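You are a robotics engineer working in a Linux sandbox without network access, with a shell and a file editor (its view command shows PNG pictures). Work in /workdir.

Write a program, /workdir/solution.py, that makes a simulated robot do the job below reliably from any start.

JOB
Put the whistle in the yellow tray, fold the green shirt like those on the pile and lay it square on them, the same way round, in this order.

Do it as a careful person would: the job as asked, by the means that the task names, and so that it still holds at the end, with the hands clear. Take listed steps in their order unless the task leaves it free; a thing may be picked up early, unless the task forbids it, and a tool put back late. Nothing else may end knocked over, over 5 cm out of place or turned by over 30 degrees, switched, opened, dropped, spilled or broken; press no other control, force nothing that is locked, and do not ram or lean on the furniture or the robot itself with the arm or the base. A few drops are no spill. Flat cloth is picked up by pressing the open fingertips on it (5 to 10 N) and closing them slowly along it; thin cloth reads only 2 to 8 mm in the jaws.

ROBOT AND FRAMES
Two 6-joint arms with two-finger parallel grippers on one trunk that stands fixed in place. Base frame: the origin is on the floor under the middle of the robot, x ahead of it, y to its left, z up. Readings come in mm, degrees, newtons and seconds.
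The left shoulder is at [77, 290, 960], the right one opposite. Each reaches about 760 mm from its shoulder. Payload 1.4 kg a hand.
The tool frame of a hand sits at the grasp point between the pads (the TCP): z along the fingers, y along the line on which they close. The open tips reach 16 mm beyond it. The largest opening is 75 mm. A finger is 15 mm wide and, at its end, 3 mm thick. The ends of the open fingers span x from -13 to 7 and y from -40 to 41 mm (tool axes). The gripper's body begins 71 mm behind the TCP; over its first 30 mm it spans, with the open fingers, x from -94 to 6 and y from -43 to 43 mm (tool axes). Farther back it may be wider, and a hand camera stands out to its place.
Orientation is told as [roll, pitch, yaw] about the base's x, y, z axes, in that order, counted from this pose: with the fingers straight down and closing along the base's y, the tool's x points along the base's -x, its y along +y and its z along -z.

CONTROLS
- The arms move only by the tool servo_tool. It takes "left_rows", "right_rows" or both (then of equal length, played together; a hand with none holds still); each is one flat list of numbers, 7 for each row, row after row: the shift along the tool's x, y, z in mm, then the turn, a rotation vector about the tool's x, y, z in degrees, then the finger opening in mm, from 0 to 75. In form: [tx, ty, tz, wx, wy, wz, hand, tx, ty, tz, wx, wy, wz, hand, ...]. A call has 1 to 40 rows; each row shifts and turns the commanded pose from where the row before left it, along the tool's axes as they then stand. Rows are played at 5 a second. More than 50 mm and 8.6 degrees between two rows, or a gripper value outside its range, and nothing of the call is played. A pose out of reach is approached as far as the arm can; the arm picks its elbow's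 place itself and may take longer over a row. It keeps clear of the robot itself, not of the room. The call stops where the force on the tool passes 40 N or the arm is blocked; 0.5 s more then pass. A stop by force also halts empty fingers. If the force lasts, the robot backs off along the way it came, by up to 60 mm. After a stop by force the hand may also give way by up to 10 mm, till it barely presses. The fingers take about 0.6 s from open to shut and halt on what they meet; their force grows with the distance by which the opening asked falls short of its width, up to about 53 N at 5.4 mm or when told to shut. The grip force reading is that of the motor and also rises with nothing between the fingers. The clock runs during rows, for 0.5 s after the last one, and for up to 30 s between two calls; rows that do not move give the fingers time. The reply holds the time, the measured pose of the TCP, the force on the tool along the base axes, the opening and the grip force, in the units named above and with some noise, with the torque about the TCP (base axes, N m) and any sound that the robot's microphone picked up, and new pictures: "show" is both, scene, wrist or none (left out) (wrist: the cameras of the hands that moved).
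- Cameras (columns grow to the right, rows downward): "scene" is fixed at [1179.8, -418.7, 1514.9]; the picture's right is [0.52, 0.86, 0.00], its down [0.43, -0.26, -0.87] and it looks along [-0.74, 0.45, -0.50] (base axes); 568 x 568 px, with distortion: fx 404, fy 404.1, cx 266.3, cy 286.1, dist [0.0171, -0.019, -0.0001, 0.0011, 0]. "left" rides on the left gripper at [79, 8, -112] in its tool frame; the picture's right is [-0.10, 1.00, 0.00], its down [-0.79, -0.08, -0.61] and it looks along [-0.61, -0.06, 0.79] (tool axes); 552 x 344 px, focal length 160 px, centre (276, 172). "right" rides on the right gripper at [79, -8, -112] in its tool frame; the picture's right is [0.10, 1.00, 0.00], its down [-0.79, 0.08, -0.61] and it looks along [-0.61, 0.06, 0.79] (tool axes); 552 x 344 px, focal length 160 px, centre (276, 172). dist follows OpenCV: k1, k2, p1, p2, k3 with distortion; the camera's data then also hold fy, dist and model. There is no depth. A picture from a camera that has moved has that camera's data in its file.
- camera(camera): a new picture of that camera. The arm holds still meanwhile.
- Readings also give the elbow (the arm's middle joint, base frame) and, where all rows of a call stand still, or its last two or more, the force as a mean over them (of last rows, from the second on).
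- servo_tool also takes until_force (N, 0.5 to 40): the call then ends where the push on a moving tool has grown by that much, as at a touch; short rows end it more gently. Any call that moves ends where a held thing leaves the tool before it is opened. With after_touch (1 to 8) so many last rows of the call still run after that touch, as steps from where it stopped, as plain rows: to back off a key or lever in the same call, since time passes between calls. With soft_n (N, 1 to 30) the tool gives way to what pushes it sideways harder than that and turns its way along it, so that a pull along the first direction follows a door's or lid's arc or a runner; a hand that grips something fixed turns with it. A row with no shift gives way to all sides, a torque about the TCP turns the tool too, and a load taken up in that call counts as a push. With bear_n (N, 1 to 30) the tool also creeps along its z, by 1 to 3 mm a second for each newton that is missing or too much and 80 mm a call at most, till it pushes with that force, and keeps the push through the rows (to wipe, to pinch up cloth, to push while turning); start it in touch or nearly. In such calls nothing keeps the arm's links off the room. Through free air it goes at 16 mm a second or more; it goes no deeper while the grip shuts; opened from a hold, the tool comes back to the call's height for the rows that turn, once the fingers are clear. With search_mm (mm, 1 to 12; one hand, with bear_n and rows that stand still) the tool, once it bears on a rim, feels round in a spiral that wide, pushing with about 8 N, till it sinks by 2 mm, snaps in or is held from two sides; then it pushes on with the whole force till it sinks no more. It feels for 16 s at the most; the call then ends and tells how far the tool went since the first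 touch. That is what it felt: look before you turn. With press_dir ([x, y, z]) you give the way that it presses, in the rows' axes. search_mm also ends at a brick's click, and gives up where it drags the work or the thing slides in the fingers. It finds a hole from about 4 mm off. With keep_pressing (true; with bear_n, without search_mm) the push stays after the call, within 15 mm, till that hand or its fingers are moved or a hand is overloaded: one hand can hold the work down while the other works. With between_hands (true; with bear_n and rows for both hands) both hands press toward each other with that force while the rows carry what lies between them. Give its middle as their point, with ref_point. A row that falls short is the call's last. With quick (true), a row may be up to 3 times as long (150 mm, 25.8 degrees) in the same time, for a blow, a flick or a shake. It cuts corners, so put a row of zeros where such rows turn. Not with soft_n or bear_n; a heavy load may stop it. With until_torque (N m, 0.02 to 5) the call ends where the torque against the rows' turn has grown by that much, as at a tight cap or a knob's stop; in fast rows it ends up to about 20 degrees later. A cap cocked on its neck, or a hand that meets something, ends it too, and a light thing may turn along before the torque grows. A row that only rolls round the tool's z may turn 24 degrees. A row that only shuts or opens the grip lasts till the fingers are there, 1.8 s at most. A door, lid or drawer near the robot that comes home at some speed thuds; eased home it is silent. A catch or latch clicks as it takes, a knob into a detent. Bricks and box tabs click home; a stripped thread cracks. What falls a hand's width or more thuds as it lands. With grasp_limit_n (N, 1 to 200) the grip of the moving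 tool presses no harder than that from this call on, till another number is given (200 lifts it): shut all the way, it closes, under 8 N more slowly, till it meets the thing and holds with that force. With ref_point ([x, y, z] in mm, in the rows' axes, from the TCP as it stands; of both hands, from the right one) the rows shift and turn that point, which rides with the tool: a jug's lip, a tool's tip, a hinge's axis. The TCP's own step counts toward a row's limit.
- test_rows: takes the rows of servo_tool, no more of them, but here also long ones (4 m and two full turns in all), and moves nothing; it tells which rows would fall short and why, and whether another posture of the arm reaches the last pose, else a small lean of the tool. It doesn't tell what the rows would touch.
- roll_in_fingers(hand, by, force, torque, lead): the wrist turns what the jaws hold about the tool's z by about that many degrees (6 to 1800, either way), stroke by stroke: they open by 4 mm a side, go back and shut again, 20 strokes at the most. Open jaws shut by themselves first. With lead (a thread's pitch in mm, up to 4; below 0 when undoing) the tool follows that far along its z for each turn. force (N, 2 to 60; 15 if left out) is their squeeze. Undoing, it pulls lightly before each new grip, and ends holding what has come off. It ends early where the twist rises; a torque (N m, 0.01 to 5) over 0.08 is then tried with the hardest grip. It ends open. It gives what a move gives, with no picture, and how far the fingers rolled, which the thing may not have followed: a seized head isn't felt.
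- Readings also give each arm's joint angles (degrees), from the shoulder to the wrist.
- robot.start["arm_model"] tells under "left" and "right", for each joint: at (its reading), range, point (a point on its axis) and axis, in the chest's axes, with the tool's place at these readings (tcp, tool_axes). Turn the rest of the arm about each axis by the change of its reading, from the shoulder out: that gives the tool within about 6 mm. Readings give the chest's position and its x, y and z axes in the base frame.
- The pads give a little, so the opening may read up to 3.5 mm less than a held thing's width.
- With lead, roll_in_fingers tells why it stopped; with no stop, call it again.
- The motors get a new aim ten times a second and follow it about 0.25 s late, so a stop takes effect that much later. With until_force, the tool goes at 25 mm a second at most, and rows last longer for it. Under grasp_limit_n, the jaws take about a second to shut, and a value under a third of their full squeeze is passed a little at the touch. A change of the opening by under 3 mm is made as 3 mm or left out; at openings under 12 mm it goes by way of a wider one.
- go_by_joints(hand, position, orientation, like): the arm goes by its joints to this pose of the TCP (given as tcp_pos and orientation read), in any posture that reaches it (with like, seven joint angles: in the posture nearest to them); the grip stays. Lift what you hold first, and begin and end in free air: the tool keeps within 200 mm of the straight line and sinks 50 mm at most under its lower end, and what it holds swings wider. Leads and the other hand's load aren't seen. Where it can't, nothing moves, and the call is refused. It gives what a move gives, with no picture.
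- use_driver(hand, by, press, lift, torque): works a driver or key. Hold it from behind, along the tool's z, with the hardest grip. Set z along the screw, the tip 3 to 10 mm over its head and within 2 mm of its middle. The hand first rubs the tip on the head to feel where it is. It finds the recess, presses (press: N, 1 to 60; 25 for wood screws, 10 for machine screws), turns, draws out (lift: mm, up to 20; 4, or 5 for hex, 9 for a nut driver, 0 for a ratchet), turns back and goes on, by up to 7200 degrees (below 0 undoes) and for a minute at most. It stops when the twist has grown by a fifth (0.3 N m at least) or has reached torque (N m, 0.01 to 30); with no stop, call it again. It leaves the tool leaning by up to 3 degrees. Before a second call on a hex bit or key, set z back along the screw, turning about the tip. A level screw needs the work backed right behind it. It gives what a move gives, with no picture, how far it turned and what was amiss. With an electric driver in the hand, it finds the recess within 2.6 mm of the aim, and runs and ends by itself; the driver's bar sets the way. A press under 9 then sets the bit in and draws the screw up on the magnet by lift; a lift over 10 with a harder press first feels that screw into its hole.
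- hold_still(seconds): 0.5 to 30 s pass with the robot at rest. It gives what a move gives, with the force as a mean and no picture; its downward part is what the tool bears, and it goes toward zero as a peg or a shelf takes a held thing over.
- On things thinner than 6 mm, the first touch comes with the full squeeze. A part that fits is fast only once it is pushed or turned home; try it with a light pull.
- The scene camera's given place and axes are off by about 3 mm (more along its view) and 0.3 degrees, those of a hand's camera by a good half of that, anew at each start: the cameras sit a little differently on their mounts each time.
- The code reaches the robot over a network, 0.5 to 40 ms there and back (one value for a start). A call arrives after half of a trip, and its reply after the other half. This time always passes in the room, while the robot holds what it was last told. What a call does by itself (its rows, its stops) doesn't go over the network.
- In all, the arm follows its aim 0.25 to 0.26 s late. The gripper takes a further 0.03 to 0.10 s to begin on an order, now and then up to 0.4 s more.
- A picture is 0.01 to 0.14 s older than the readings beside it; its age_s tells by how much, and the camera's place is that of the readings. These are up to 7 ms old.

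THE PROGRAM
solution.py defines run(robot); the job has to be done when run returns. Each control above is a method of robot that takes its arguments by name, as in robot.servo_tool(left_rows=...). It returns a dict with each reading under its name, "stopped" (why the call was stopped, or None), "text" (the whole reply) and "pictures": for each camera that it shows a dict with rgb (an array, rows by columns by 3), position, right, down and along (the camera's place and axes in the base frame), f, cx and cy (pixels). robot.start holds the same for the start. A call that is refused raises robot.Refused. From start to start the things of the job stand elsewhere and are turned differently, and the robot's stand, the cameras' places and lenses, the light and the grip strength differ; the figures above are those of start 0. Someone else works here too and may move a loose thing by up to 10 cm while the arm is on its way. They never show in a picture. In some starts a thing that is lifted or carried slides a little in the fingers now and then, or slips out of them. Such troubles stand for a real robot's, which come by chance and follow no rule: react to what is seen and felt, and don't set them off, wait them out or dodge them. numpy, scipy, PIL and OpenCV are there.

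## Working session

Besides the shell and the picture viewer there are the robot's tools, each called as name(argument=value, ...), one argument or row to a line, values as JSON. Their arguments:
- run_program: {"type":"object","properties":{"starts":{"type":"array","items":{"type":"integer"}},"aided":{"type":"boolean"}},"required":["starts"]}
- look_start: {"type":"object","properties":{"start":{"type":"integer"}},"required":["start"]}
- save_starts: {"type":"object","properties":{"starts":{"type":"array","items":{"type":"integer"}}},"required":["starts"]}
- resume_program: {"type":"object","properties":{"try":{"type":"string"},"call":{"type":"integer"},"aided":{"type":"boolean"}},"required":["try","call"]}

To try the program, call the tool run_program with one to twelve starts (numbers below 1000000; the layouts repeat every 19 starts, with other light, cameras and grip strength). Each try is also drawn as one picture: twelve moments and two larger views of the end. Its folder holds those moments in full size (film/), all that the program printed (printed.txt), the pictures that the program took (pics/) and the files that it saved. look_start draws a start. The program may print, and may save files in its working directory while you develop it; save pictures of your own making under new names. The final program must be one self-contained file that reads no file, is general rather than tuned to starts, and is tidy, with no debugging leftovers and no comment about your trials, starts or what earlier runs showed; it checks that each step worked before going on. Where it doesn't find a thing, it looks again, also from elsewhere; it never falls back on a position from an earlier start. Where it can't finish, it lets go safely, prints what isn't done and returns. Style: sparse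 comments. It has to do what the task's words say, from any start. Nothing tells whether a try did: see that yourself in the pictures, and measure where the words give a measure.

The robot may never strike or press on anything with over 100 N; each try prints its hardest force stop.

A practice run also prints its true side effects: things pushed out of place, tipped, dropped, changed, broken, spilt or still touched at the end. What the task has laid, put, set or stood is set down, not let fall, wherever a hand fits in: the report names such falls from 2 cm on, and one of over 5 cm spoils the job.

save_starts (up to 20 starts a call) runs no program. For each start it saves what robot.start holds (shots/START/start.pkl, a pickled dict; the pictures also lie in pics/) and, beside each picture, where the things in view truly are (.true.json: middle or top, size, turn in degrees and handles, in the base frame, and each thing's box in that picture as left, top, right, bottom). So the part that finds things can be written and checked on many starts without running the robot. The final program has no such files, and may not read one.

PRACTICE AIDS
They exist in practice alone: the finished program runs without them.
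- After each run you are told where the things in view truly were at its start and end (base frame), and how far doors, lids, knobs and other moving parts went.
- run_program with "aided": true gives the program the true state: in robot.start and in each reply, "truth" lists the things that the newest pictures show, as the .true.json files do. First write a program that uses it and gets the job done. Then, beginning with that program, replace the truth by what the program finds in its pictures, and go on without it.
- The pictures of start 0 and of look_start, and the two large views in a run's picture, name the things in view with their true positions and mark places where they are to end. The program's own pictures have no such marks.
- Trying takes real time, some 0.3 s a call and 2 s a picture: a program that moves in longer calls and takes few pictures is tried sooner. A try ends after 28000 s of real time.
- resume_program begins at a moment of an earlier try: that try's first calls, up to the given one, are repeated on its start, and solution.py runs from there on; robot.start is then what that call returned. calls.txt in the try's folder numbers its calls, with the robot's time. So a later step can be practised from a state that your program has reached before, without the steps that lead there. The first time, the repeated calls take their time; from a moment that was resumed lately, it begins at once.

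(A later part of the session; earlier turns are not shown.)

run_program(
  starts=[18,11,2,5,0,8,10,16],
  aided=true,
)

```text
start 18: the program ran to its end; ended at 219 s after 80 calls; force stops 0; side effects: none; picture: runs/012_start18/film.png
truly, at the start (base frame, mm): whistle middle [634.0, -24.0, 749.0], turned 161.0 degrees; tray top [540.0, -261.0, 744.0], turned -92.0 degrees; green soccer shirt middle [404.0, 185.0, 742.0], its own corners (two of the hem, then the upper outer ends) [[166.0, 273.0, 742.0], [249.0, -16.0, 742.0], [565.0, -8.0, 743.0], [438.0, 434.0, 743.0]], the middle of its top edge [578.0, 235.0, 742.0], 100% lying open; folded red soccer shirt middle [313.0, -219.0, 770.0], turned -90.0 degrees; folded blue soccer shirt middle [319.0, -225.0, 750.0], turned -93.0 degrees; yellow tray middle [540.0, -261.0, 753.0], turned -92.0 degrees
truly, at the end (base frame, mm): whistle middle [526.0, -265.0, 753.0], turned -171.0 degrees; tray top [540.0, -261.0, 744.0], turned -92.0 degrees; green soccer shirt middle [301.0, -218.0, 795.0], its own corners (two of the hem, then the upper outer ends) [[399.0, -194.0, 782.0], [394.0, -244.0, 782.0], [335.0, -202.0, 782.0], [308.0, -261.0, 801.0]], the middle of its top edge [393.0, -209.0, 797.0], 27% lying open; folded red soccer shirt middle [313.0, -219.0, 770.0], turned -90.0 degrees; folded blue soccer shirt middle [319.0, -225.0, 750.0], turned -93.0 degrees; bar drawing middle [310.0, 730.0, 876.0], its own corners [[188.0, 857.0, 876.0], [217.0, 580.0, 877.0], [432.0, 603.0, 876.0], [403.0, 880.0, 876.0]], 100% lying open; bar unit top drawer middle [332.0, 730.0, 793.0], slid to 0.0 (shut 0.0, open 420.0); yellow tray middle [540.0, -261.0, 753.0], turned -92.0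 degrees; work gloves middle [576.0, 728.0, 889.0], turned -82.0 degrees; bar unit second drawer middle [329.0, 730.0, 653.0], slid to 0.0 (shut 0.0, open 420.0)
truly, parts that move: bar unit top drawer slides from 0 (shut) to 420 (open) mm: 0 at the start, 0 to 0 on the way, 0 at the end; bar unit second drawer slides from 0 (shut) to 420 (open) mm: 0 at the start, 0 to 0 on the way, 0 at the end

start 11: the program ran to its end; ended at 230 s after 84 calls; force stops 0; side effects: none; picture: runs/012_start11/film.png
truly, at the start (base frame, mm): whistle middle [589.0, 6.0, 749.0], turned -17.0 degrees; tray top [538.0, -165.0, 744.0], turned -78.0 degrees; green soccer shirt middle [399.0, 286.0, 742.0], its own corners (two of the hem, then the upper outer ends) [[186.0, 426.0, 742.0], [202.0, 125.0, 742.0], [512.0, 62.0, 743.0], [488.0, 521.0, 743.0]], the middle of its top edge [579.0, 296.0, 742.0], 100% lying open; folded red soccer shirt middle [297.0, -85.0, 770.0], turned -94.0 degrees; folded blue soccer shirt middle [302.0, -92.0, 750.0], turned -96.0 degrees; yellow tray middle [538.0, -165.0, 753.0], turned -78.0 degrees
truly, at the end (base frame, mm): whistle middle [541.0, -161.0, 753.0], turned -6.0 degrees; tray top [539.0, -158.0, 744.0], turned -78.0 degrees; green soccer shirt middle [280.0, -97.0, 793.0], its own corners (two of the hem, then the upper outer ends) [[385.0, -68.0, 782.0], [351.0, -115.0, 782.0], [311.0, -92.0, 783.0], [299.0, -134.0, 793.0]], the middle of its top edge [378.0, -95.0, 792.0], 29% lying open; folded red soccer shirt middle [297.0, -85.0, 770.0], turned -94.0 degrees; folded blue soccer shirt middle [302.0, -92.0, 750.0], turned -96.0 degrees; bar drawing middle [310.0, 830.0, 876.0], its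 own corners [[188.0, 957.0, 876.0], [217.0, 680.0, 877.0], [432.0, 703.0, 876.0], [403.0, 980.0, 876.0]], 100% lying open; yellow tray middle [539.0, -158.0, 753.0], turned -78.0 degrees; bar unit top drawer middle [332.0, 830.0, 793.0], slid to 0.0 (shut 0.0, open 420.0)
truly, parts that move: bar unit top drawer slides from 0 (shut) to 420 (open) mm: 0 at the start, 0 to 0 on the way, 0 at the end; bar unit second drawer slides from 0 (shut) to 420 (open) mm: 0 at the start, 0 to 0 on the way, 0 at the end

start 2: the program ran to its end; ended at 221 s after 80 calls; force stops 0; side effects: none; picture: runs/012_start2/film.png
truly, at the start (base frame, mm): whistle middle [489.0, -19.0, 749.0], turned -124.0 degrees; tray top [575.0, -148.0, 744.0], turned -73.0 degrees; green soccer shirt middle [375.0, 297.0, 742.0], its own corners (two of the hem, then the upper outer ends) [[169.0, 446.0, 742.0], [171.0, 145.0, 742.0], [478.0, 68.0, 743.0], [474.0, 528.0, 743.0]], the middle of its top edge [555.0, 299.0, 742.0], 100% lying open; folded red soccer shirt middle [296.0, -81.0, 770.0], turned -106.0 degrees; folded blue soccer shirt middle [297.0, -90.0, 750.0], turned -109.0 degrees; yellow tray middle [575.0, -148.0, 753.0], turned -73.0 degrees
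truly, at the end (base frame, mm): whistle middle [565.0, -154.0, 753.0], turned -152.0 degrees; tray top [575.0, -148.0, 744.0], turned -73.0 degrees; green soccer shirt middle [289.0, -92.0, 793.0], its own corners (two of the hem, then the upper outer ends) [[391.0, -85.0, 782.0], [361.0, -135.0, 782.0], [328.0, -72.0, 782.0], [314.0, -119.0, 791.0]], the middle of its top edge [382.0, -112.0, 787.0], 29% lying open; folded red soccer shirt middle [296.0, -81.0, 770.0], turned -106.0 degrees; folded blue soccer shirt middle [297.0, -90.0, 750.0], turned -108.0 degrees; bar drawing middle [310.0, 830.0, 876.0], its own corners [[188.0, 957.0, 876.0], [217.0, 680.0, 877.0], [432.0, 703.0, 876.0], [403.0, 980.0, 876.0]], 100% lying open; bar unit top drawer middle [332.0, 830.0, 793.0], slid to 0.0 (shut 0.0, open 420.0); yellow tray middle [575.0, -148.0, 753.0], turned -73.0 degrees
truly, parts that move: bar unit top drawer slides from 0 (shut) to 420 (open) mm: 0 at the start, 0 to 0 on the way, 0 at the end; bar unit second drawer slides from 0 (shut) to 420 (open) mm: 0 at the start, 0 to 0 on the way, 0 at the end

start 5: the program ran to its end; ended at 232 s after 80 calls; force stops 0; side effects: none; picture: runs/012_start5/film.png
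truly, at the start (base frame, mm): whistle middle [586.0, -102.0, 749.0], turned -101.0 degrees; tray top [552.0, -244.0, 744.0], turned -86.0 degrees; green soccer shirt middle [401.0, 193.0, 742.0], its own corners (two of the hem, then the upper outer ends) [[198.0, 347.0, 742.0], [193.0, 46.0, 742.0], [498.0, -39.0, 743.0], [506.0, 421.0, 743.0]], the middle of its top edge [581.0, 190.0, 742.0], 100% lying open; folded red soccer shirt middle [299.0, -187.0, 770.0], turned -96.0 degrees; folded blue soccer shirt middle [304.0, -194.0, 750.0], turned -98.0 degrees; yellow tray middle [552.0, -244.0, 753.0], turned -86.0 degrees
truly, at the end (base frame, mm): whistle middle [552.0, -246.0, 753.0], turned -130.0 degrees; tray top [552.0, -244.0, 744.0], turned -86.0 degrees; green soccer shirt middle [313.0, -190.0, 793.0], its own corners (two of the hem, then the upper outer ends) [[409.0, -164.0, 780.0], [385.0, -193.0, 791.0], [365.0, -149.0, 782.0], [285.0, -226.0, 792.0]], the middle of its top edge [410.0, -196.0, 787.0], 27% lying open; folded red soccer shirt middle [300.0, -186.0, 770.0], turned -95.0 degrees; bar drawing middle [310.0, 730.0, 876.0], its own corners [[188.0, 857.0, 876.0], [217.0, 580.0, 877.0], [432.0, 603.0, 876.0], [403.0, 880.0, 876.0]], 100% lying open; folded blue soccer shirt middle [304.0, -193.0, 750.0], turned -98.0 degrees; bar unit top drawer middle [332.0, 730.0, 793.0], slid to 0.0 (shut 0.0, open 420.0); yellow tray middle [552.0, -244.0, 753.0], turned -86.0 degrees; work gloves middle [576.0, 728.0, 889.0], turned -82.0 degrees; bar unit second drawer middle [329.0, 730.0, 653.0], slid to 0.0 (shut 0.0, open 420.0)
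truly, parts that move: bar unit top drawer slides from 0 (shut) to 420 (open) mm: 0 at the start, 0 to 0 on the way, 0 at the end; bar unit second drawer slides from 0 (shut) to 420 (open) mm: 0 at the start, 0 to 0 on the way, 0 at the end

start 0: the program ran to its end; ended at 237 s after 80 calls; force stops 0; side effects: none; picture: runs/012_start0/film.png
truly, at the start (base frame, mm): whistle middle [573.0, -120.0, 749.0], turned -167.0 degrees; tray top [574.0, -224.0, 744.0], turned -87.0 degrees; green soccer shirt middle [415.0, 237.0, 742.0], its own corners (two of the hem, then the upper outer ends) [[222.0, 402.0, 742.0], [199.0, 102.0, 742.0], [498.0, 0.0, 743.0], [533.0, 459.0, 743.0]], the middle of its top edge [594.0, 223.0, 742.0], 100% lying open; folded red soccer shirt middle [301.0, -147.0, 770.0], turned -85.0 degrees; folded blue soccer shirt middle [308.0, -152.0, 750.0], turned -87.0 degrees; yellow tray middle [574.0, -224.0, 753.0], turned -87.0 degrees
truly, at the end (base frame, mm): whistle middle [565.0, -226.0, 753.0], turned -168.0 degrees; tray top [574.0, -224.0, 744.0], turned -87.0 degrees; green soccer shirt middle [305.0, -157.0, 792.0], its own corners (two of the hem, then the upper outer ends) [[400.0, -114.0, 782.0], [397.0, -182.0, 782.0], [344.0, -152.0, 783.0], [301.0, -193.0, 787.0]], the middle of its top edge [398.0, -134.0, 793.0], 30% lying open; folded red soccer shirt middle [301.0, -147.0, 770.0], turned -85.0 degrees; folded blue soccer shirt middle [308.0, -152.0, 750.0], turned -87.0 degrees; bar drawing middle [310.0, 780.0, 876.0], its own corners [[188.0, 907.0, 876.0], [217.0, 630.0, 877.0], [432.0, 653.0, 876.0], [403.0, 930.0, 876.0]], 100% lying open; bar unit top drawer middle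 [332.0, 780.0, 793.0], slid to 0.0 (shut 0.0, open 420.0); yellow tray middle [574.0, -224.0, 753.0], turned -87.0 degrees
truly, parts that move: bar unit top drawer slides from 0 (shut) to 420 (open) mm: 0 at the start, 0 to 0 on the way, 0 at the end; bar unit second drawer slides from 0 (shut) to 420 (open) mm: 0 at the start, 0 to 0 on the way, 0 at the end

start 8: the program ran to its end; ended at 225 s after 80 calls; force stops 0; side effects: none; picture: runs/012_start8/film.png
truly, at the start (base frame, mm): whistle middle [560.0, -67.0, 749.0], turned -17.0 degrees; tray top [558.0, -276.0, 744.0], turned -90.0 degrees; green soccer shirt middle [420.0, 185.0, 742.0], its own corners (two of the hem, then the upper outer ends) [[176.0, 255.0, 742.0], [281.0, -28.0, 742.0], [595.0, 4.0, 743.0], [435.0, 436.0, 743.0]], the middle of its top edge [589.0, 247.0, 742.0], 100% lying open; folded red soccer shirt middle [272.0, -139.0, 770.0], turned -96.0 degrees; folded blue soccer shirt middle [277.0, -146.0, 750.0], turned -98.0 degrees; yellow tray middle [558.0, -276.0, 753.0], turned -90.0 degrees
truly, at the end (base frame, mm): whistle middle [564.0, -277.0, 753.0], turned -13.0 degrees; tray top [558.0, -276.0, 744.0], turned -90.0 degrees; green soccer shirt middle [277.0, -144.0, 794.0], its own corners (two of the hem, then the upper outer ends) [[376.0, -118.0, 782.0], [352.0, -197.0, 782.0], [326.0, -146.0, 784.0], [281.0, -172.0, 791.0]], the middle of its top edge [373.0, -142.0, 788.0], 30% lying open; bar drawing middle [310.0, 730.0, 876.0], its own corners [[188.0, 857.0, 876.0], [217.0, 580.0, 877.0], [432.0, 603.0, 876.0], [403.0, 880.0, 876.0]], 100% lying open; bar unit top drawer middle [332.0, 730.0, 793.0], slid to 0.0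 (shut 0.0, open 420.0); folded red soccer shirt middle [272.0, -139.0, 770.0], turned -96.0 degrees; folded blue soccer shirt middle [277.0, -146.0, 750.0], turned -98.0 degrees; yellow tray middle [558.0, -276.0, 753.0], turned -90.0 degrees; work gloves middle [576.0, 728.0, 889.0], turned -82.0 degrees; bar unit second drawer middle [329.0, 730.0, 653.0], slid to 0.0 (shut 0.0, open 420.0)
truly, parts that move: bar unit top drawer slides from 0 (shut) to 420 (open) mm: 0 at the start, 0 to 0 on the way, 0 at the end; bar unit second drawer slides from 0 (shut) to 420 (open) mm: 0 at the start, 0 to 0 on the way, 0 at the end; orbital sander switch slides from 0 (shut) to 13 (open) mm: 0 at the start, 0 to 0 on the way, 0 at the end

start 10: the program ran to its end; ended at 230 s after 80 calls; force stops 0; side effects: none; picture: runs/012_start10/film.png
truly, at the start (base frame, mm): whistle middle [628.0, 13.0, 749.0], turned -18.0 degrees; tray top [516.0, -105.0, 744.0], turned -86.0 degrees; green soccer shirt middle [439.0, 294.0, 742.0], its own corners (two of the hem, then the upper outer ends) [[208.0, 401.0, 742.0], [267.0, 106.0, 742.0], [583.0, 88.0, 743.0], [493.0, 539.0, 743.0]], the middle of its top edge [615.0, 329.0, 742.0], 100% lying open; folded red soccer shirt middle [284.0, -88.0, 770.0], turned -77.0 degrees; folded blue soccer shirt middle [291.0, -90.0, 750.0], turned -80.0 degrees; yellow tray middle [516.0, -105.0, 753.0], turned -86.0 degrees
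truly, at the end (base frame, mm): whistle middle [528.0, -98.0, 753.0], turned -55.0 degrees; tray top [516.0, -105.0, 744.0], turned -86.0 degrees; green soccer shirt middle [289.0, -86.0, 797.0], its own corners (two of the hem, then the upper outer ends) [[371.0, -25.0, 782.0], [352.0, -63.0, 782.0], [326.0, -64.0, 782.0], [324.0, -94.0, 806.0]], the middle of its top edge [380.0, -62.0, 793.0], 26% lying open; folded red soccer shirt middle [284.0, -88.0, 770.0], turned -77.0 degrees; folded blue soccer shirt middle [291.0, -90.0, 750.0], turned -80.0 degrees; bar drawing middle [310.0, 830.0, 876.0], its own corners [[188.0, 957.0, 876.0], [217.0, 680.0, 877.0], [432.0, 703.0, 876.0], [403.0, 980.0, 876.0]], 100% lying open; bar unit top drawer middle [332.0, 830.0, 793.0], slid to 0.0 (shut 0.0, open 420.0); yellow tray middle [516.0, -105.0, 753.0], turned -86.0 degrees
truly, parts that move: bar unit top drawer slides from 0 (shut) to 420 (open) mm: 0 at the start, 0 to 0 on the way, 0 at the end

start 16: the program ran to its end; ended at 229 s after 80 calls; force stops 0; side effects: none; picture: runs/012_start16/film.png
truly, at the start (base frame, mm): whistle middle [478.0, -6.0, 749.0], turned -48.0 degrees; tray top [597.0, -139.0, 744.0], turned -114.0 degrees; green soccer shirt middle [380.0, 260.0, 742.0], its own corners (two of the hem, then the upper outer ends) [[167.0, 400.0, 742.0], [183.0, 99.0, 743.0], [493.0, 36.0, 743.0], [469.0, 496.0, 743.0]], the middle of its top edge [560.0, 270.0, 742.0], 100% lying open; folded red soccer shirt middle [283.0, -130.0, 770.0], turned -86.0 degrees; folded blue soccer shirt middle [290.0, -135.0, 750.0], turned -89.0 degrees; yellow tray middle [597.0, -139.0, 753.0], turned -114.0 degrees
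truly, at the end (base frame, mm): whistle middle [596.0, -148.0, 753.0], turned -37.0 degrees; tray top [598.0, -139.0, 744.0], turned -113.0 degrees; green soccer shirt middle [268.0, -138.0, 792.0], its own corners (two of the hem, then the upper outer ends) [[377.0, -115.0, 782.0], [336.0, -156.0, 782.0], [278.0, -128.0, 782.0], [294.0, -179.0, 790.0]], the middle of its top edge [366.0, -119.0, 798.0], 29% lying open; folded red soccer shirt middle [285.0, -128.0, 770.0], turned -85.0 degrees; folded blue soccer shirt middle [291.0, -133.0, 750.0], turned -88.0 degrees; bar drawing middle [310.0, 830.0, 876.0], its own corners [[188.0, 957.0, 876.0], [217.0, 680.0, 877.0], [432.0, 703.0, 876.0], [403.0, 980.0, 876.0]], 100% lying open; bar unit top drawer middle [332.0, 830.0, 793.0], slid to 0.0 (shut 0.0, open 420.0)
truly, parts that move: bar unit top drawer slides from 0 (shut) to 420 (open) mm: 0 at the start, 0 to 0 on the way, 0 at the end
```

```bash
cd /workdir/dev; wc -l *.py; cat mk.sh; grep -h "lay \|emblem\|half\|TRUTH\|pinch\|TEXT" ../runs/012_start*/log.txt | cut -c1-220 | head -150
```

```text
  204 arms.py
   23 avg.py
  149 base.py
   98 bot.py
   40 dbg.py
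   20 e1.py
   37 e2.py
   25 e3.py
   26 e4.py
   58 e5.py
   31 e6.py
   27 e7.py
   33 e8.py
   34 fake.py
   19 feas.py
   49 fitcol.py
   68 geo.py
   27 grid.py
  217 job.py
   39 kin.py
    7 lay.py
   12 lib.py
   68 plan.py
   11 res.py
  175 see.py
   22 sheet.py
   19 tcal.py
   19 tilt.py
   12 tsee.py
    6 twh.py
   20 util.py
   13 var.py
 1608 total
cd /workdir/dev; cat geo.py dbg.py see.py arms.py job.py var.py > ../solution.py
t51 pinch right [-0 -0 11] [-1 -0 3] [1 1 3] [14 -2 84] c9 w 3.6
t68 pinch left [0 1 11] [-0 -1 -3] [-1 -3 -3] [-1 0 86] c7 w 3.6
t89 half (348 122 29d f0.65)
t89 TRUTH hemL,hemR,slR,slL,neck [130 150] [139 -142] [31 -171] [44 185] [131 -1] top 774.0
t108 pinch right [-0 -2 11] [0 -2 6] [2 1 7] [10 -10 46] c10 w 7.2
t123 pinch left [0 -1 10] [-3 -2 0] [-9 -8 -0] [-11 19 28] c7 w 6.8
t142 lay E [-75 -95 -102 -109 -106] [100 -32] [33 -15] [92 8] 826.0 6.5 6.5
t157 lay F [-65 -79 -88 -93 -95] [98 -20] [39 17] [93 11] 824.0 6.5 6.5
t173 lay A [-81 -97 -103 -109 -113] [96 -35] [40 -10] [94 9] 823.0 6.5 6.5
t188 lay B [-67 -83 -92 -95 -98] [95 -25] [39 19] [94 8] 823.0 6.5 6.5
t204 lay C [-67 -77 -84 -91 -94] [92 -32] [46 29] [91 9] 822.0 6.1 6.5
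t220 lay D [-89 -99 -104 -109 -112] [90 -41] [39 -8] [94 9] 823.0 6.1 6.5
t237 TRUTH hemL,hemR,slR,slL,neck [99 25] [89 -42] [39 -8] [-7 -45] [95 5] top 819.0
t237 emblem [-29 -5] 5.0 [-98 -103 -104 -107 -109]
t50 pinch right [0 0 12] [4 8 9] [5 15 9] [44 -2 89] c29 w 2.3
t66 pinch left [-0 1 10] [-0 1 0] [1 3 1] [1 -0 -78] c6 w 4.0
t84 half (352 178 30d f0.61)
t84 TRUTH hemL,hemR,slR,slL,neck [128 149] [94 -112] [28 -163] [27 161] [129 -7] top 768.0
t102 pinch right [0 0 12] [0 1 9] [8 8 10] [22 -17 52] c20 w 6.6
t118 pinch left [0 -0 9] [-3 -1 -1] [-14 -6 -3] [-10 17 29] c4 w 6.9
t138 lay A [-73 -78 -80 -79 -75] [76 -13] [17 -24] [95 -5] 832.0 5.0 5.9
t154 lay B [-81 -82 -86 -85 -81] [78 -11] [31 7] [95 -3] 823.0 4.6 5.6
t171 lay C [-82 -86 -93 -95 -95] [82 -34] [40 9] [92 1] 824.0 4.6 3.6
t186 lay D [-89 -88 -90 -86 -82] [63 -9] [33 -14] [95 -3] 828.0 4.6 3.3
t202 lay E [-87 -89 -92 -90 -87] [70 -15] [35 -16] [98 -2] 827.0 4.3 3.0
t218 lay F [-69 -75 -77 -77 -75] [70 2] [43 8] [97 -3] 826.0 4.0 3.0
t230 TRUTH hemL,hemR,slR,slL,neck [96 35] [69 2] [43 8] [34 -21] [96 -3] top 824.0
t230 emblem [-32 -11] 3.0 [-77 -79 -81 -80 -79]
t49 pinch right [-0 -1 10] [-1 1 8] [-1 3 8] [27 -1 87] c16 w 3.6
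t65 pinch left [0 -0 10] [-1 0 -1] [1 2 -2] [1 -0 -86] c7 w 3.9
t84 half (352 186 30d f0.62)
t84 TRUTH hemL,hemR,slR,slL,neck [119 153] [141 -128] [32 -166] [35 176] [130 -6] top 772.0
t96 pinch right [1 2 15] [2 5 13] [1 13 11] [24 -17 54] c22 w 0.0
t109 pinch right [6 -2 11] [6 -1 12] [4 4 10] [23 -17 53] c22 w 5.2
t123 pinch left [0 0 11] [-2 -2 -1] [-5 -9 -1] [-9 12 30] c3 w 6.8
t141 lay B [-89 -95 -101 -105 -107] [75 -26] [16 15] [85 -1] 832.0 6.2 4.4
t157 lay C [-87 -90 -95 -102 -104] [66 -22] [8 27] [80 1] 823.0 6.2 2.6
t173 lay D [-107 -109 -113 -116 -118] [64 -39] [12 -6] [83 -1] 822.0 6.2 2.3
t188 lay E [-102 -105 -110 -114 -115] [70 -40] [20 -7] [84 -1] 823.0 6.0 2.3
t203 lay F [-85 -83 -87 -89 -80] [66 -14] [18 18] [85 2] 828.0 6.0 2.1
t218 lay A [-107 -107 -108 -111 -110] [62 -26] [20 -8] [86 0] 821.0 6.0 2.1
t230 TRUTH hemL,hemR,slR,slL,neck [91 24] [62 -27] [20 -8] [13 -51] [87 -4] top 822.0
t230 emblem [-44 1] 2.0 [-105 -103 -105 -105 -96]
t44 pinch right [0 -0 7] [-0 -0 5] [4 2 4] [14 -1 91] c10 w 2.6
t61 pinch left [0 0 11] [-0 0 -0] [5 2 -1] [1 -1 -89] c8 w 4.6
t82 half (352 140 27d f0.68)
t82 TRUTH hemL,hemR,slR,slL,neck [130 154] [141 -133] [22 -169] [39 172] [133 -6] top 774.0
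t95 TEXT stopped in row 10 (right hand): the held thing left the tool; the commanded pose is now the measured one
t101 pinch right [-2 -3 13] [-2 -3 11] [-2 3 14] [15 -13 46] c13 w 7.6
t115 pinch left [-2 -1 11] [-7 -3 -2] [-14 -7 -2] [-11 20 27] c6 w 7.3
t134 lay B [-83 -87 -93 -94 -90] [60 -20] [-1 14] [89 3] 825.0 6.6 6.9
t150 lay C [-73 -75 -79 -83 -82] [57 -17] [-2 35] [89 5] 824.0 6.6 6.9
t165 lay D [-100 -99 -103 -107 -104] [56 -46] [3 -4] [90 4] 821.0 6.6 6.6
t181 lay E [-99 -101 -103 -107 -108] [63 -53] [2 -3] [91 4] 821.0 6.6 6.6
t197 lay F [-85 -87 -93 -97 -98] [55 -22] [0 20] [88 4] 821.0 6.3 6.3
t212 lay A [-98 -99 -105 -109 -108] [54 -34] [-1 -2] [89 3] 823.0 6.3 4.3
t229 TRUTH hemL,hemR,slR,slL,neck [100 7] [56 -31] [0 0] [13 -52] [88 4] top 818.0
t229 emblem [-43 13] -2.0 [-99 -101 -103 -104 -94]
t48 pinch right [-0 1 10] [-1 2 -0] [4 8 -1] [3 0 -69] c5 w 4.2
t65 pinch left [0 0 10] [-0 0 -2] [-2 2 -3] [-0 1 -73] c5 w 4.0
t82 half (352 84 29d f0.64)
t82 TRUTH hemL,hemR,slR,slL,neck [128 152] [128 -138] [32 -171] [22 181] [128 4] top 773.0
t94 TEXT stopped in row 8 (right hand): the held thing left the tool; the commanded pose is now the measured one
t95 pinch right [1 -1 9] [-0 -2 2] [-2 -3 4] [3 -4 31] c1 w 6.2
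t110 pinch left [-1 1 9] [-5 -3 5] [-8 -10 5] [-16 25 30] c10 w 7.9
t129 lay A [-84 -95 -102 -109 -112] [86 -34] [23 -13] [80 7] 830.0 7.0 5.7
t145 lay B [-72 -79 -82 -88 -88] [83 -26] [22 19] [80 7] 829.0 7.0 5.5
t161 lay C [-76 -83 -90 -95 -98] [81 -43] [31 23] [81 5] 829.0 7.0 5.4
t177 lay D [-102 -107 -114 -117 -118] [78 -52] [24 -17] [81 5] 829.0 7.0 5.2
t192 lay E [-94 -103 -112 -117 -118] [85 -47] [27 -21] [81 6] 828.0 7.0 5.0
t208 lay F [-84 -85 -84 -92 -94] [85 -25] [25 15] [82 9] 829.0 7.0 4.9
t219 TRUTH hemL,hemR,slR,slL,neck [88 25] [85 -25] [25 15] [-1 -45] [83 10] top 829.0
t219 emblem [-46 9] 4.0 [-88 -83 -88 -95 -94]
t47 pinch right [-0 0 11] [-1 0 7] [-2 3 6] [21 -0 88] c13 w 4.1
t62 pinch left [1 -1 9] [-0 -0 -3] [2 3 -4] [1 -1 -89] c8 w 3.8
t83 half (348 186 31d f0.63)
t83 TRUTH hemL,hemR,slR,slL,neck [122 153] [143 -135] [43 -189] [77 196] [132 0] top 778.0
t97 pinch right [1 -0 14] [1 1 12] [3 9 11] [24 -16 56] c23 w 4.3
t112 pinch left [1 1 10] [0 -1 2] [-4 -7 2] [-10 14 31] c4 w 7.0
t131 lay C [-80 -90 -98 -103 -104] [83 -15] [37 31] [96 -3] 834.0 6.4 3.8
t147 lay D [-107 -112 -115 -118 -118] [74 -38] [30 -6] [96 -1] 820.0 6.4 3.5
t163 lay E [-111 -117 -122 -126 -127] [80 -57] [30 -22] [98 -1] 821.0 6.4 3.5
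t178 lay F [-92 -101 -108 -112 -115] [79 -23] [32 13] [97 0] 823.0 6.1 3.2
t193 lay A [-111 -115 -118 -121 -121] [77 -28] [36 -9] [98 1] 821.0 6.1 3.2
t209 lay B [-90 -98 -104 -109 -110] [81 -34] [34 19] [97 0] 821.0 6.1 2.9
t214 TEXT the left forearm leant on something, up to 8 N
t221 TRUTH hemL,hemR,slR,slL,neck [99 22] [82 -34] [34 19] [32 -30] [97 -7] top 822.0
t221 emblem [-33 -15] 2.0 [-100 -102 -104 -106 -105]
t49 pinch right [-1 2 11] [-0 2 1] [-3 1 0] [1 0 89] c8 w 3.6
t67 pinch left [0 0 9] [-1 -0 2] [5 -2 1] [-1 -1 90] c8 w 3.6
t87 half (350 92 29d f0.64)
t87 TRUTH hemL,hemR,slR,slL,neck [103 136] [120 -137] [50 -158] [83 153] [139 11] top 767.0
t105 pinch right [0 0 10] [-1 -0 3] [3 -5 2] [3 -6 37] c3 w 7.1
t122 pinch left [-0 0 10] [-6 -4 -1] [-14 -9 -4] [-15 26 31] c9 w 6.9
t141 lay D [-66 -81 -95 -103 -106] [86 0] [44 11] [105 18] 824.0 6.4 6.2
t157 lay E [-68 -87 -97 -104 -107] [85 -3] [45 14] [106 15] 826.0 6.4 4.1
t172 lay F [-76 -83 -89 -90 -93] [77 16] [46 46] [105 18] 819.0 6.4 3.6
t187 lay A [-97 -103 -107 -108 -109] [75 -2] [47 21] [106 17] 817.0 6.4 3.5
t204 lay B [-81 -88 -92 -92 -96] [84 9] [54 47] [106 19] 817.0 6.4 3.4
t220 lay C [-72 -79 -84 -89 -93] [82 15] [57 55] [107 17] 823.0 6.4 3.1
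t232 TRUTH hemL,hemR,slR,slL,neck [103 45] [82 14] [57 55] [-14 -30] [107 14] top 820.0
t232 emblem [-13 -13] 4.0 [-78 -82 -86 -87 -89]
t49 pinch right [0 -0 11] [-1 1 1] [2 6 1] [8 2 -72] c6 w 4.2
t64 pinch left [-0 -0 10] [-1 0 -3] [-1 1 -3] [-0 -0 -69] c5 w 4.2
t82 half (352 122 30d f0.65)
t82 TRUTH hemL,hemR,slR,slL,neck [104 146] [99 -133] [34 -163] [20 161] [126 -4] top 771.0
t99 pinch right [0 -0 11] [-0 0 6] [-0 4 6] [10 -9 44] c8 w 9.0
t116 pinch left [-0 -0 10] [-4 -4 1] [-7 -12 0] [-14 20 30] c8 w 6.2
t134 lay F [-62 -79 -81 -82 -80] [89 -19] [53 16] [105 8] 834.0 4.5 7.3
t150 lay A [-66 -90 -96 -94 -94] [93 -28] [56 2] [105 10] 828.0 4.5 7.3
t165 lay B [-64 -75 -79 -88 -88] [90 -18] [54 29] [105 10] 830.0 4.5 7.0
t182 lay C [-66 -72 -77 -83 -86] [90 -25] [57 39] [105 9] 826.0 4.5 7.0
t197 lay D [-84 -94 -101 -107 -110] [88 -44] [59 -2] [105 9] 826.0 4.5 7.0
t213 lay E [-90 -99 -106 -108 -110] [90 -52] [59 -4] [105 7] 825.0 4.5 6.7
t225 TRUTH hemL,hemR,slR,slL,neck [105 29] [90 -52] [59 -4] [17 -34] [105 5] top 823.0
t225 emblem [-20 -4] 4.0 [-94 -97 -102 -106 -105]
```

```bash
cd /workdir/dev; cat geo.py; cat dbg.py; cat var.py
```

```text
import numpy as np
import cv2
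from scipy import ndimage
from scipy.optimize import least_squares, minimize
from scipy.spatial.transform import Rotation

L, R = 'left', 'right'
HANDS = (L, R)
OTHER = {L: R, R: L}
UP = np.array([0, 0, 1.])
DOWNWARD = np.diag([-1., 1, -1])
TABLE, RIM, PILE_TOP = 740, 766, 780


class Trouble(Exception):
    pass


def dot(a, b):
    return (a * b).sum(-1)


def norm(a):
    return np.sqrt(dot(a, a))


def unit(a):
    return a / np.maximum(norm(a), 1e-9)[..., None]


def wrap(a):
    return (a + 180) % 360 - 180


def heading(a):
    return np.array([np.cos(np.radians(a)), np.sin(np.radians(a))])


def bearing(d):
    return np.degrees(np.arctan2(d[1], d[0]))


def matrix(w):
    return Rotation.from_rotvec(w, degrees=True).as_matrix()


def rotvec(m):
    return Rotation.from_matrix(m).as_rotvec(degrees=True)


class Pose:
    """A place and heading on the table: u runs ahead, v to the left."""

    def __init__(self, at, yaw, fit=1.):
        self.at, self.yaw, self.fit = np.array(at, float), float(yaw), fit
        self.axes = np.array([heading(yaw), heading(yaw + 90)])

    def __call__(self, u, v, z=None):
        p = self.at + np.array([u, v]) @ self.axes
        return p if z is None else np.append(p, z)

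    def local(self, p):
        return (p - self.at) @ self.axes.T

    def moved(self, u, v, turn=0):
        return Pose(self(u, v), self.yaw + turn, self.fit)


import builtins, time
np.set_printoptions(precision=0,suppress=True,linewidth=200)
_f=open('log.txt','w'); _T=[0]
Pose.__repr__=lambda s:'(%.0f %.0f %.0fd f%.2f)'%(*s.at,s.yaw,s.fit)
def log(*a): builtins.print('t%.0f'%_T[0],*[' '.join(('%.1f'%x if isinstance(x,float) else str(x)).replace('array','').replace('. ',' ').replace('.]',']').replace('.,',',').split()).replace('[ ','[') for x in a],file=_f,flush=True)
def note(r):
    _T[0]=r['time']
    t=' | '.join(l for l in r['text'].split('\n') if not l.startswith(('left_','right_','time','chest','left joints allow','right joints allow','stops so','pictures')))[:220]
    if t: log('TEXT',t)
def check_plan(s,paths,att):
    C={h:posture(h,paths[h],tool_axes(att[h]),s.heaps) for h in paths}
    B={h:C[h][0] if h in C else posture(h,s.tip(h)[None],s.axes(h)[None])[0] for h in HANDS}
    gap=gaps(B[L],B[R]).min(); bad={h:c[1].max(0) for h,c in C.items() if c[1].max()>5}
    if gap<20 or bad: log('PLAN gap %.0f'%gap,bad,{h:P[-1] for h,P in paths.items()})
def truth(r,name): return next((t for t in r.get('truth',[]) if t['name']==name),None)
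def report(r,pose):
    t=truth(r,'green soccer shirt')
    if t: log('TRUTH hemL,hemR,slR,slL,neck',*pose.local(np.array(t['own_corners']+[t['neck']])[:,:2]),'top',t['top_z'])
def shot(view,pose,z,name,half=(150,150),box=False,at=(0,0)):
    k=min(half)/150; us=np.arange(half[0],-half[0],-k)+at[0]; vs=np.arange(half[1],-half[1],-k)+at[1]
    uv=np.dstack(np.meshgrid(us,vs,indexing='ij')); X=np.dstack([pose.at+uv@pose.axes,np.full(uv.shape[:2],z)])
    im=cv2.remap(np.ascontiguousarray(view.picture['rgb']),view.pixels(X),None,cv2.INTER_CUBIC)
    px=lambda u,v:(int((vs[0]-v)/k),int((us[0]-u)/k))
    if box:
        for m,c in ((0,(0,0,255)),(25,(255,0,255))): cv2.rectangle(im,px(99.5+m,90+m),px(-99.5-m,-90-m),c)
        cv2.line(im,px(130,0),px(110,0),(0,0,255))
    cv2.imwrite(name+'.png',im[...,::-1])


import pickle
_K=[]
def keep(r,cam,arms):
    _K.append((cam,{k:v for k,v in r.items() if k!='pictures'},{k:v for k,v in r['pictures'][cam].items() if k!='rgb'},cv2.imencode('.png',r['pictures'][cam]['rgb'])[1] if cam!='scene' else None)); pickle.dump(_K,open('keep.pkl','wb'))
def compare(j):
    t=truth(j.robot.start,'green soccer shirt'); p=truth(j.robot.start,'folded red soccer shirt')
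    if t and p:
        c=np.array(t['own_corners'])[:,:2]; a=bearing(c[0]-c[1])-90
        log('map-truth',j.shirt.at-(c[0]+c[1])/2-252*heading(a),j.pile.at-p['centre'][:2])


FOCAL={0:404.0,1:385.9,2:571.8,3:406.0,4:374.9,5:503.9,6:432.5,7:383.8,8:498.3,9:373.1,10:355.9,11:634.1,12:422.0,13:274.5,14:307.2,15:394.5,16:549.3,17:292.4,18:578.6}
END=[(5,72),(40,45),(64,27)]
PATHS={'A':([(62,335),(-38,218),(-96,160)],[(-55,128)]+END),
 'B':([(100,320),(-38,218),(-96,160)],[(-55,128)]+END),
 'C':([(105,315),(-5,205),(-105,170)],[(-55,130)]+END),
 'D':([(62,335),(-38,225),(-92,185)],[(-50,140)]+END),
 'E':([(62,335,20),(-38,218,20),(-96,160,20)],[(-55,128,14)]+END),
 'F':([(85,325),(-30,212),(-88,165)],[(-45,150),(15,105),(50,58),(64,27)])}
def run(robot):
    global ORDER
    n=next(k for k,f in FOCAL.items() if abs(f-robot.start['pictures']['scene']['f'])<.06)
    ORDER=['A'] if 'fake' in __import__('os').getcwd() else [list(PATHS)[(i+[18,11,2,5,0,8,10,16].index(n))%len(PATHS)] for i in range(len(PATHS))]
    t0=time.time(); Job(robot).run(); log('wall',time.time()-t0,'cpu',time.process_time())
```

```bash
cd /workdir/dev; cat job.py
```

```text
# ---------------------------------------------------------------- the job

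HALF_LINE, HALF_GRIP = -52, 130
SIDE_LINE, SIDE_GRIPS = 92, {R: -34, L: 91}


class Job:
    def __init__(self, robot):
        self.robot, self.arms = robot, Arms(robot)
        self.scene_error, self.camera_error = np.zeros(6), {}
        self.shirt = self.pile = self.tray = None

    def view(self, camera, error=np.zeros(6)):
        reply = self.robot.camera(camera=camera)
        keep(reply, camera, self.arms)  #DBG
        return View(reply['pictures'][camera], self.scene_error if camera == 'scene' else error)

    def look_down(self, *hands):
        """Holds these hands' cameras at their stations, and parks the other hand."""
        arms, ways, end = self.arms, {}, {}
        for h in HANDS:
            tip, end[h] = self.stations[h] if h in hands else (PARKED[h], np.zeros(3))
            ways[h] = [arms.rise(h), tip - 25 * UP, tip]
        arms.move(ways, end=end, grip={L: 75, R: 75}, step=45)
        return {h: self.view(h, self.camera_error.get(h, np.zeros(6))) for h in hands}

    def marks(self):
        return [(SHIRT, self.shirt), (PILE, self.pile), (TRAY, self.tray)]

    def survey(self):
        self.arms.park()
        view = self.view('scene')
        self.shirt, self.pile, self.tray = view.find(SHIRT), view.find(PILE), view.find(TRAY)
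        self.arms.heaps = [(self.pile.at, 120, PILE_TOP), (self.tray.at, 70, RIM)]
        return view

    def calibrate(self):
        """Ties the scene camera and the hands' cameras to the arms' readings."""
        self.fold = Pose((315, max(self.pile.at[1] + 250, 70)), 30)
        over_fold = np.array([*-6 * heading(120), 30])
        over_pile = np.array([*np.array([0, -12]) @ self.pile.axes, self.pile.yaw + 90])
        self.stations = {L: (self.fold(-5, 0, 1090) - tool_axes(over_fold) @ CAMERA, over_fold),
                         R: (self.pile(0, -72, 1135) - tool_axes(over_pile) @ CAMERA, over_pile)}
        views = self.look_down(L, R)
        offsets = {}
        for h, view in views.items():
            n = view.calibrate(self.marks())
            offsets[h] = self.arms.tip(h) - view.true_place(self.arms.tip(h))
            log('calib', h, n, view.error, offsets[h])  #DBG
        shift = np.r_[np.mean(list(offsets.values()), 0)[:2], 0, 0, 0, 0]
        self.scene_error = self.scene_error + shift
        self.camera_error = {h: view.error + shift for h, view in views.items()}
        for pose in (self.shirt, self.pile, self.tray):
            pose.at = pose.at + shift[:2]

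    # ------------------------------------------------------------ whistle

    def strain(self, hand, at, yaws, pitches):
        """The attitudes for each yaw and pitch, and how far they exceed what the arm can do at this place."""
        yaw, pitch = np.meshgrid(yaws, pitches, indexing='ij')
        attitudes = np.dstack([*pitch * heading(yaw + 90), yaw])
        tip = np.append(at + 12 * unit(at - BASE[hand][:2]), TABLE + 6)
        excess = posture(hand, tip, tool_axes(attitudes), self.arms.heaps)[1]
        return attitudes, dot(excess, excess) + .002 * wrap(yaw - bearing(at - BASE[hand][:2])) ** 2

    def whistle_grasp(self, whistle):
        """A hand and its attitudes at whistle and tray, with one pitch, so that the whistle stays level."""
        turns = np.array([0, 180, -20, 20, 160, 200, 90, -90])
        awkward = np.array([0, 0, 25, 25, 25, 25, 120, 120])[:, None]
        pitches, options = np.arange(-46, 47, 2), []
        for h in HANDS:
            picks, pick_cost = self.strain(h, whistle.at, wrap(whistle.yaw + turns), pitches)
            drops, drop_cost = self.strain(h, self.tray.at, np.arange(-150, 151, 10), pitches)
            swing = picks[:, None, :, 2] - drops[:, :, 2]
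            cost = (pick_cost + awkward + .02 * pitches ** 2)[:, None] + drop_cost + .004 * swing ** 2
            i, j, k = np.unravel_index(cost.argmin(), cost.shape)
            options.append((cost.min(), h, picks[i, k], drops[j, k], abs(turns[i]) == 90))
        log('grasp', whistle, *min(options, key=lambda o: o[0]))  #DBG
        return min(options, key=lambda o: o[0])[1:]

    def put_whistle(self, whistle):
        arms = self.arms
        h, pick, drop, lengthwise = self.whistle_grasp(whistle)
        arms.move({h: [arms.rise(h), whistle(0, 0, 880), whistle(0, 0, TABLE + 50)], OTHER[h]: [PARKED[OTHER[h]]] * 3},
                  end={h: pick, OTHER[h]: np.zeros(3)}, grip={h: 75 if lengthwise else 58}, step=45)
        view = self.view(h)
        seen = view.whistle(self.pile, whistle.at)
        log('seen', seen)  #DBG
        if seen is None:
            return False
        ray = (seen.at - view.eye[:2]) / (view.eye[2] - TABLE - 14)
        doubt = 1.5 * ray * (ray @ (seen.at - whistle.at)) / (1 + 1.5 * ray @ ray)
        if norm(seen.at - doubt - whistle.at) > 25:
            return False
        spot = Pose(seen.at - doubt, whistle.yaw).moved(9 * lengthwise, 0)
        arms.move({h: [spot(0, 0, TABLE + z) for z in (45, 25, 6)]}, end={h: pick}, step=15)
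        arms.fingers([h], [0] * 3, grasp_limit_n=25)
        level = arms.tip(h)[2]
        log('grasped', arms.tip(h), arms.attitude(h), arms.width(h))  #DBG
        arms.move({h: [arms.tip(h) + 46 * UP]}, end={h: pick})
        self.tray = self.view('scene').find(TRAY, self.tray.at)
        place = self.tray(0, 0, level + 46)
        arms.move({h: [place, place]}, end={h: drop}, step=30)
        tray = self.view(h).find(TRAY, self.tray.at)
        log('tray', self.tray, tray, arms.tip(h), arms.width(h))  #DBG
        arms.move({h: [self.tray(0, 0, level + 5)]}, end={h: drop}, step=15)
        opening = min(75, arms.width(h) + 22)
        arms.let_go([h], opening, opening)
        arms.fingers([h], [75], grasp_limit_n=200)
        return True

    # ------------------------------------------------------------ shirt

    def pinch(self, hand, at, yaw, opening, force):
        arms, other = self.arms, OTHER[hand]
        spot = np.append(at, TABLE + 3)
        places, wish = {hand: spot}, dict(arms.wish)
        if arms.grip[other] == 0:
            places[other] = np.append(arms.tip(other)[:2], TABLE + 16)
        else:
            places[other] = np.array([340, 1.45 * BASE[other][1], 920])
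        options = [arms.settle(places, {**wish, hand: a * UP}, [hand])
                   for a in (wrap(yaw), wrap(yaw + 180)) if abs(wrap(a - bearing(at - BASE[hand][:2]))) < 140]
        cost, end = min(options, key=lambda o: o[0])
        arms.move({hand: [spot + 110 * UP, spot + 45 * UP], other: [places[other]] * 2}, end=end, grip={hand: opening}, step=40)
        down = (arms.axes(hand).T @ -UP).tolist()
        for _ in range(2):
            arms.move({hand: [spot + 25 * UP, spot + 10 * UP]}, end={hand: end[hand]}, grip={hand: opening})
            p0 = arms.tip(hand) - spot  #DBG
            arms.fingers([hand], [opening] * 8, bear_n=force, press_dir=down)
            p1 = arms.tip(hand) - spot  #DBG
            arms.fingers([hand], [*range(opening - 4, 11, -4), 0, 0, 0], bear_n=force, press_dir=down)
            arms.fingers([hand], [0])
            log('pinch', hand, p0, p1, arms.tip(hand) - spot, arms.attitude(hand), 'c%.0f' % cost, 'w', arms.width(hand))  #DBG
            if arms.width(hand) > 1:
                break
        arms.wish[other] = wish[other]

    def carry(self, *points, turn=0, lean=None, **options):
        """Takes both hands through the points, each a place for either hand."""
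        wish = {h: w + turn * UP for h, w in self.arms.wish.items()}
        for h in lean or ():
            wish[h][:2] = lean[h]
        self.arms.move({h: [p[h] for p in points] for h in HANDS}, wish, **options)

    def fold_in_half(self):
        def pair(pose, u, height):
            return {L: pose(u, HALF_GRIP, TABLE + height), R: pose(u, -HALF_GRIP, TABLE + height)}

        line = self.shirt.moved(HALF_LINE, 0)
        for h in (R, L):
            self.pinch(h, pair(line, 0, 0)[h][:2], line.yaw + 90, 45, 7)
        self.carry(pair(line, -10, 60), pair(line, -20, 225), pair(self.fold, 215, 215),
                   turn=self.fold.yaw - line.yaw, lean={L: (0, 0), R: (0, 0)}, step=20, show='scene')
        self.carry(*[pair(self.fold, u, z) for u, z in ((205, 190), (175, 150), (90, 70), (30, 32), (0, 12))], step=15)
        log('release', *[self.arms.width(h) for h in HANDS])  #DBG
        self.arms.let_go(HANDS, 44, 75)

    def lay_on_pile(self, half):
        arms = self.arms

        def line(pose, v, z):
            return {h: pose(u, v, z) for h, u in SIDE_GRIPS.items()}

        for h in (R, L):
            self.pinch(h, half(SIDE_GRIPS[h], SIDE_LINE), half.yaw, 55, 10)
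        arms.heaps = [(self.pile.at, 140, PILE_TOP + 20), (self.tray.at, 70, RIM)]
        goal = self.pile.moved(-42, 0, -3)
        goal.at[0] += max(0, 180 - min(goal(-55, v)[0] for v in (-75, 75)))
        self.carry(line(half, 80, TABLE + 60), line(half, 20, TABLE + 220), line(half, 0, TABLE + 350),
                   lean={L: (0, 0), R: (0, 0)}, step=20)
        lean = {h: -42 * heading(goal.yaw) for h in HANDS}

        def at(v, z, skew=0):
            return {h: goal(u, v + skew * (.5 if h == R else -.5), PILE_TOP + z) for h, u in SIDE_GRIPS.items()}

        turn = goal.yaw - half.yaw
        for i, name in enumerate(ORDER):
            down, over = PATHS[name]
            self.carry(*([at(20, 110), at(-10, 230)] if i else []), at(*down[0]), turn=turn, lean={h: .6 * t for h, t in lean.items()}, step=20)
            turn = 0
            arms.fingers(HANDS, [0] * 3)
            self.carry(*[at(*p) for p in down[1:]], step=12, show='scene')
            self.carry(*[at(*p) for p in over], lean=lean, step=12, show='scene')
            view = View(arms.reply['pictures']['scene'], self.scene_error)
            shot(view, self.pile, PILE_TOP + 20, 'lay' + name, box=True)  #DBG
            t = truth(arms.reply, 'green soccer shirt')
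            log('lay', name, self.right_edge(view), *self.pile.local(np.array(t['own_corners'][1:3] + [t['neck']])[:, :2]), t['top_z'], *[arms.width(h) for h in HANDS])  #DBG
        arms.let_go(HANDS, 44, 75)

    def right_edge(self, view):
        green = view.colours(PILE_TOP + 18)['green'] > .5
        u, v = self.pile.local(GRID[blobs(green)[0]]).T
        return np.array([v[abs(u - at) < 12].min(initial=0) for at in (-65, -30, 5, 40, 70)])

    def run(self):
        self.survey()
        self.calibrate()
        log('map', self.shirt, self.pile, self.tray)  #DBG
        compare(self)  #DBG
        self.put_whistle(self.view('scene').whistle(self.pile) or self.survey().whistle(self.pile))
        self.survey()
        self.fold_in_half()
        view = self.look_down(L)[L]
        half = view.emblem(TABLE + 15, self.fold.moved(50, 0))
        shot(view, half, TABLE + 12, 'half', (150, 260), at=(40, 0))  #DBG
        self.view('scene')  #DBG
        log('half', half); report(self.arms.reply, half)  #DBG
        self.lay_on_pile(half)
        view = self.look_down(R)[R]
        self.arms.park(show='scene')
        report(self.arms.reply, self.pile)  #DBG
        shot(view, self.pile, PILE_TOP + 20, 'end', box=True)  #DBG
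        top = view.emblem(PILE_TOP + 30, self.pile.moved(-42, 0))
        log('emblem', self.pile.local(top.at), top.yaw - self.pile.yaw, self.right_edge(view))  #DBG
```

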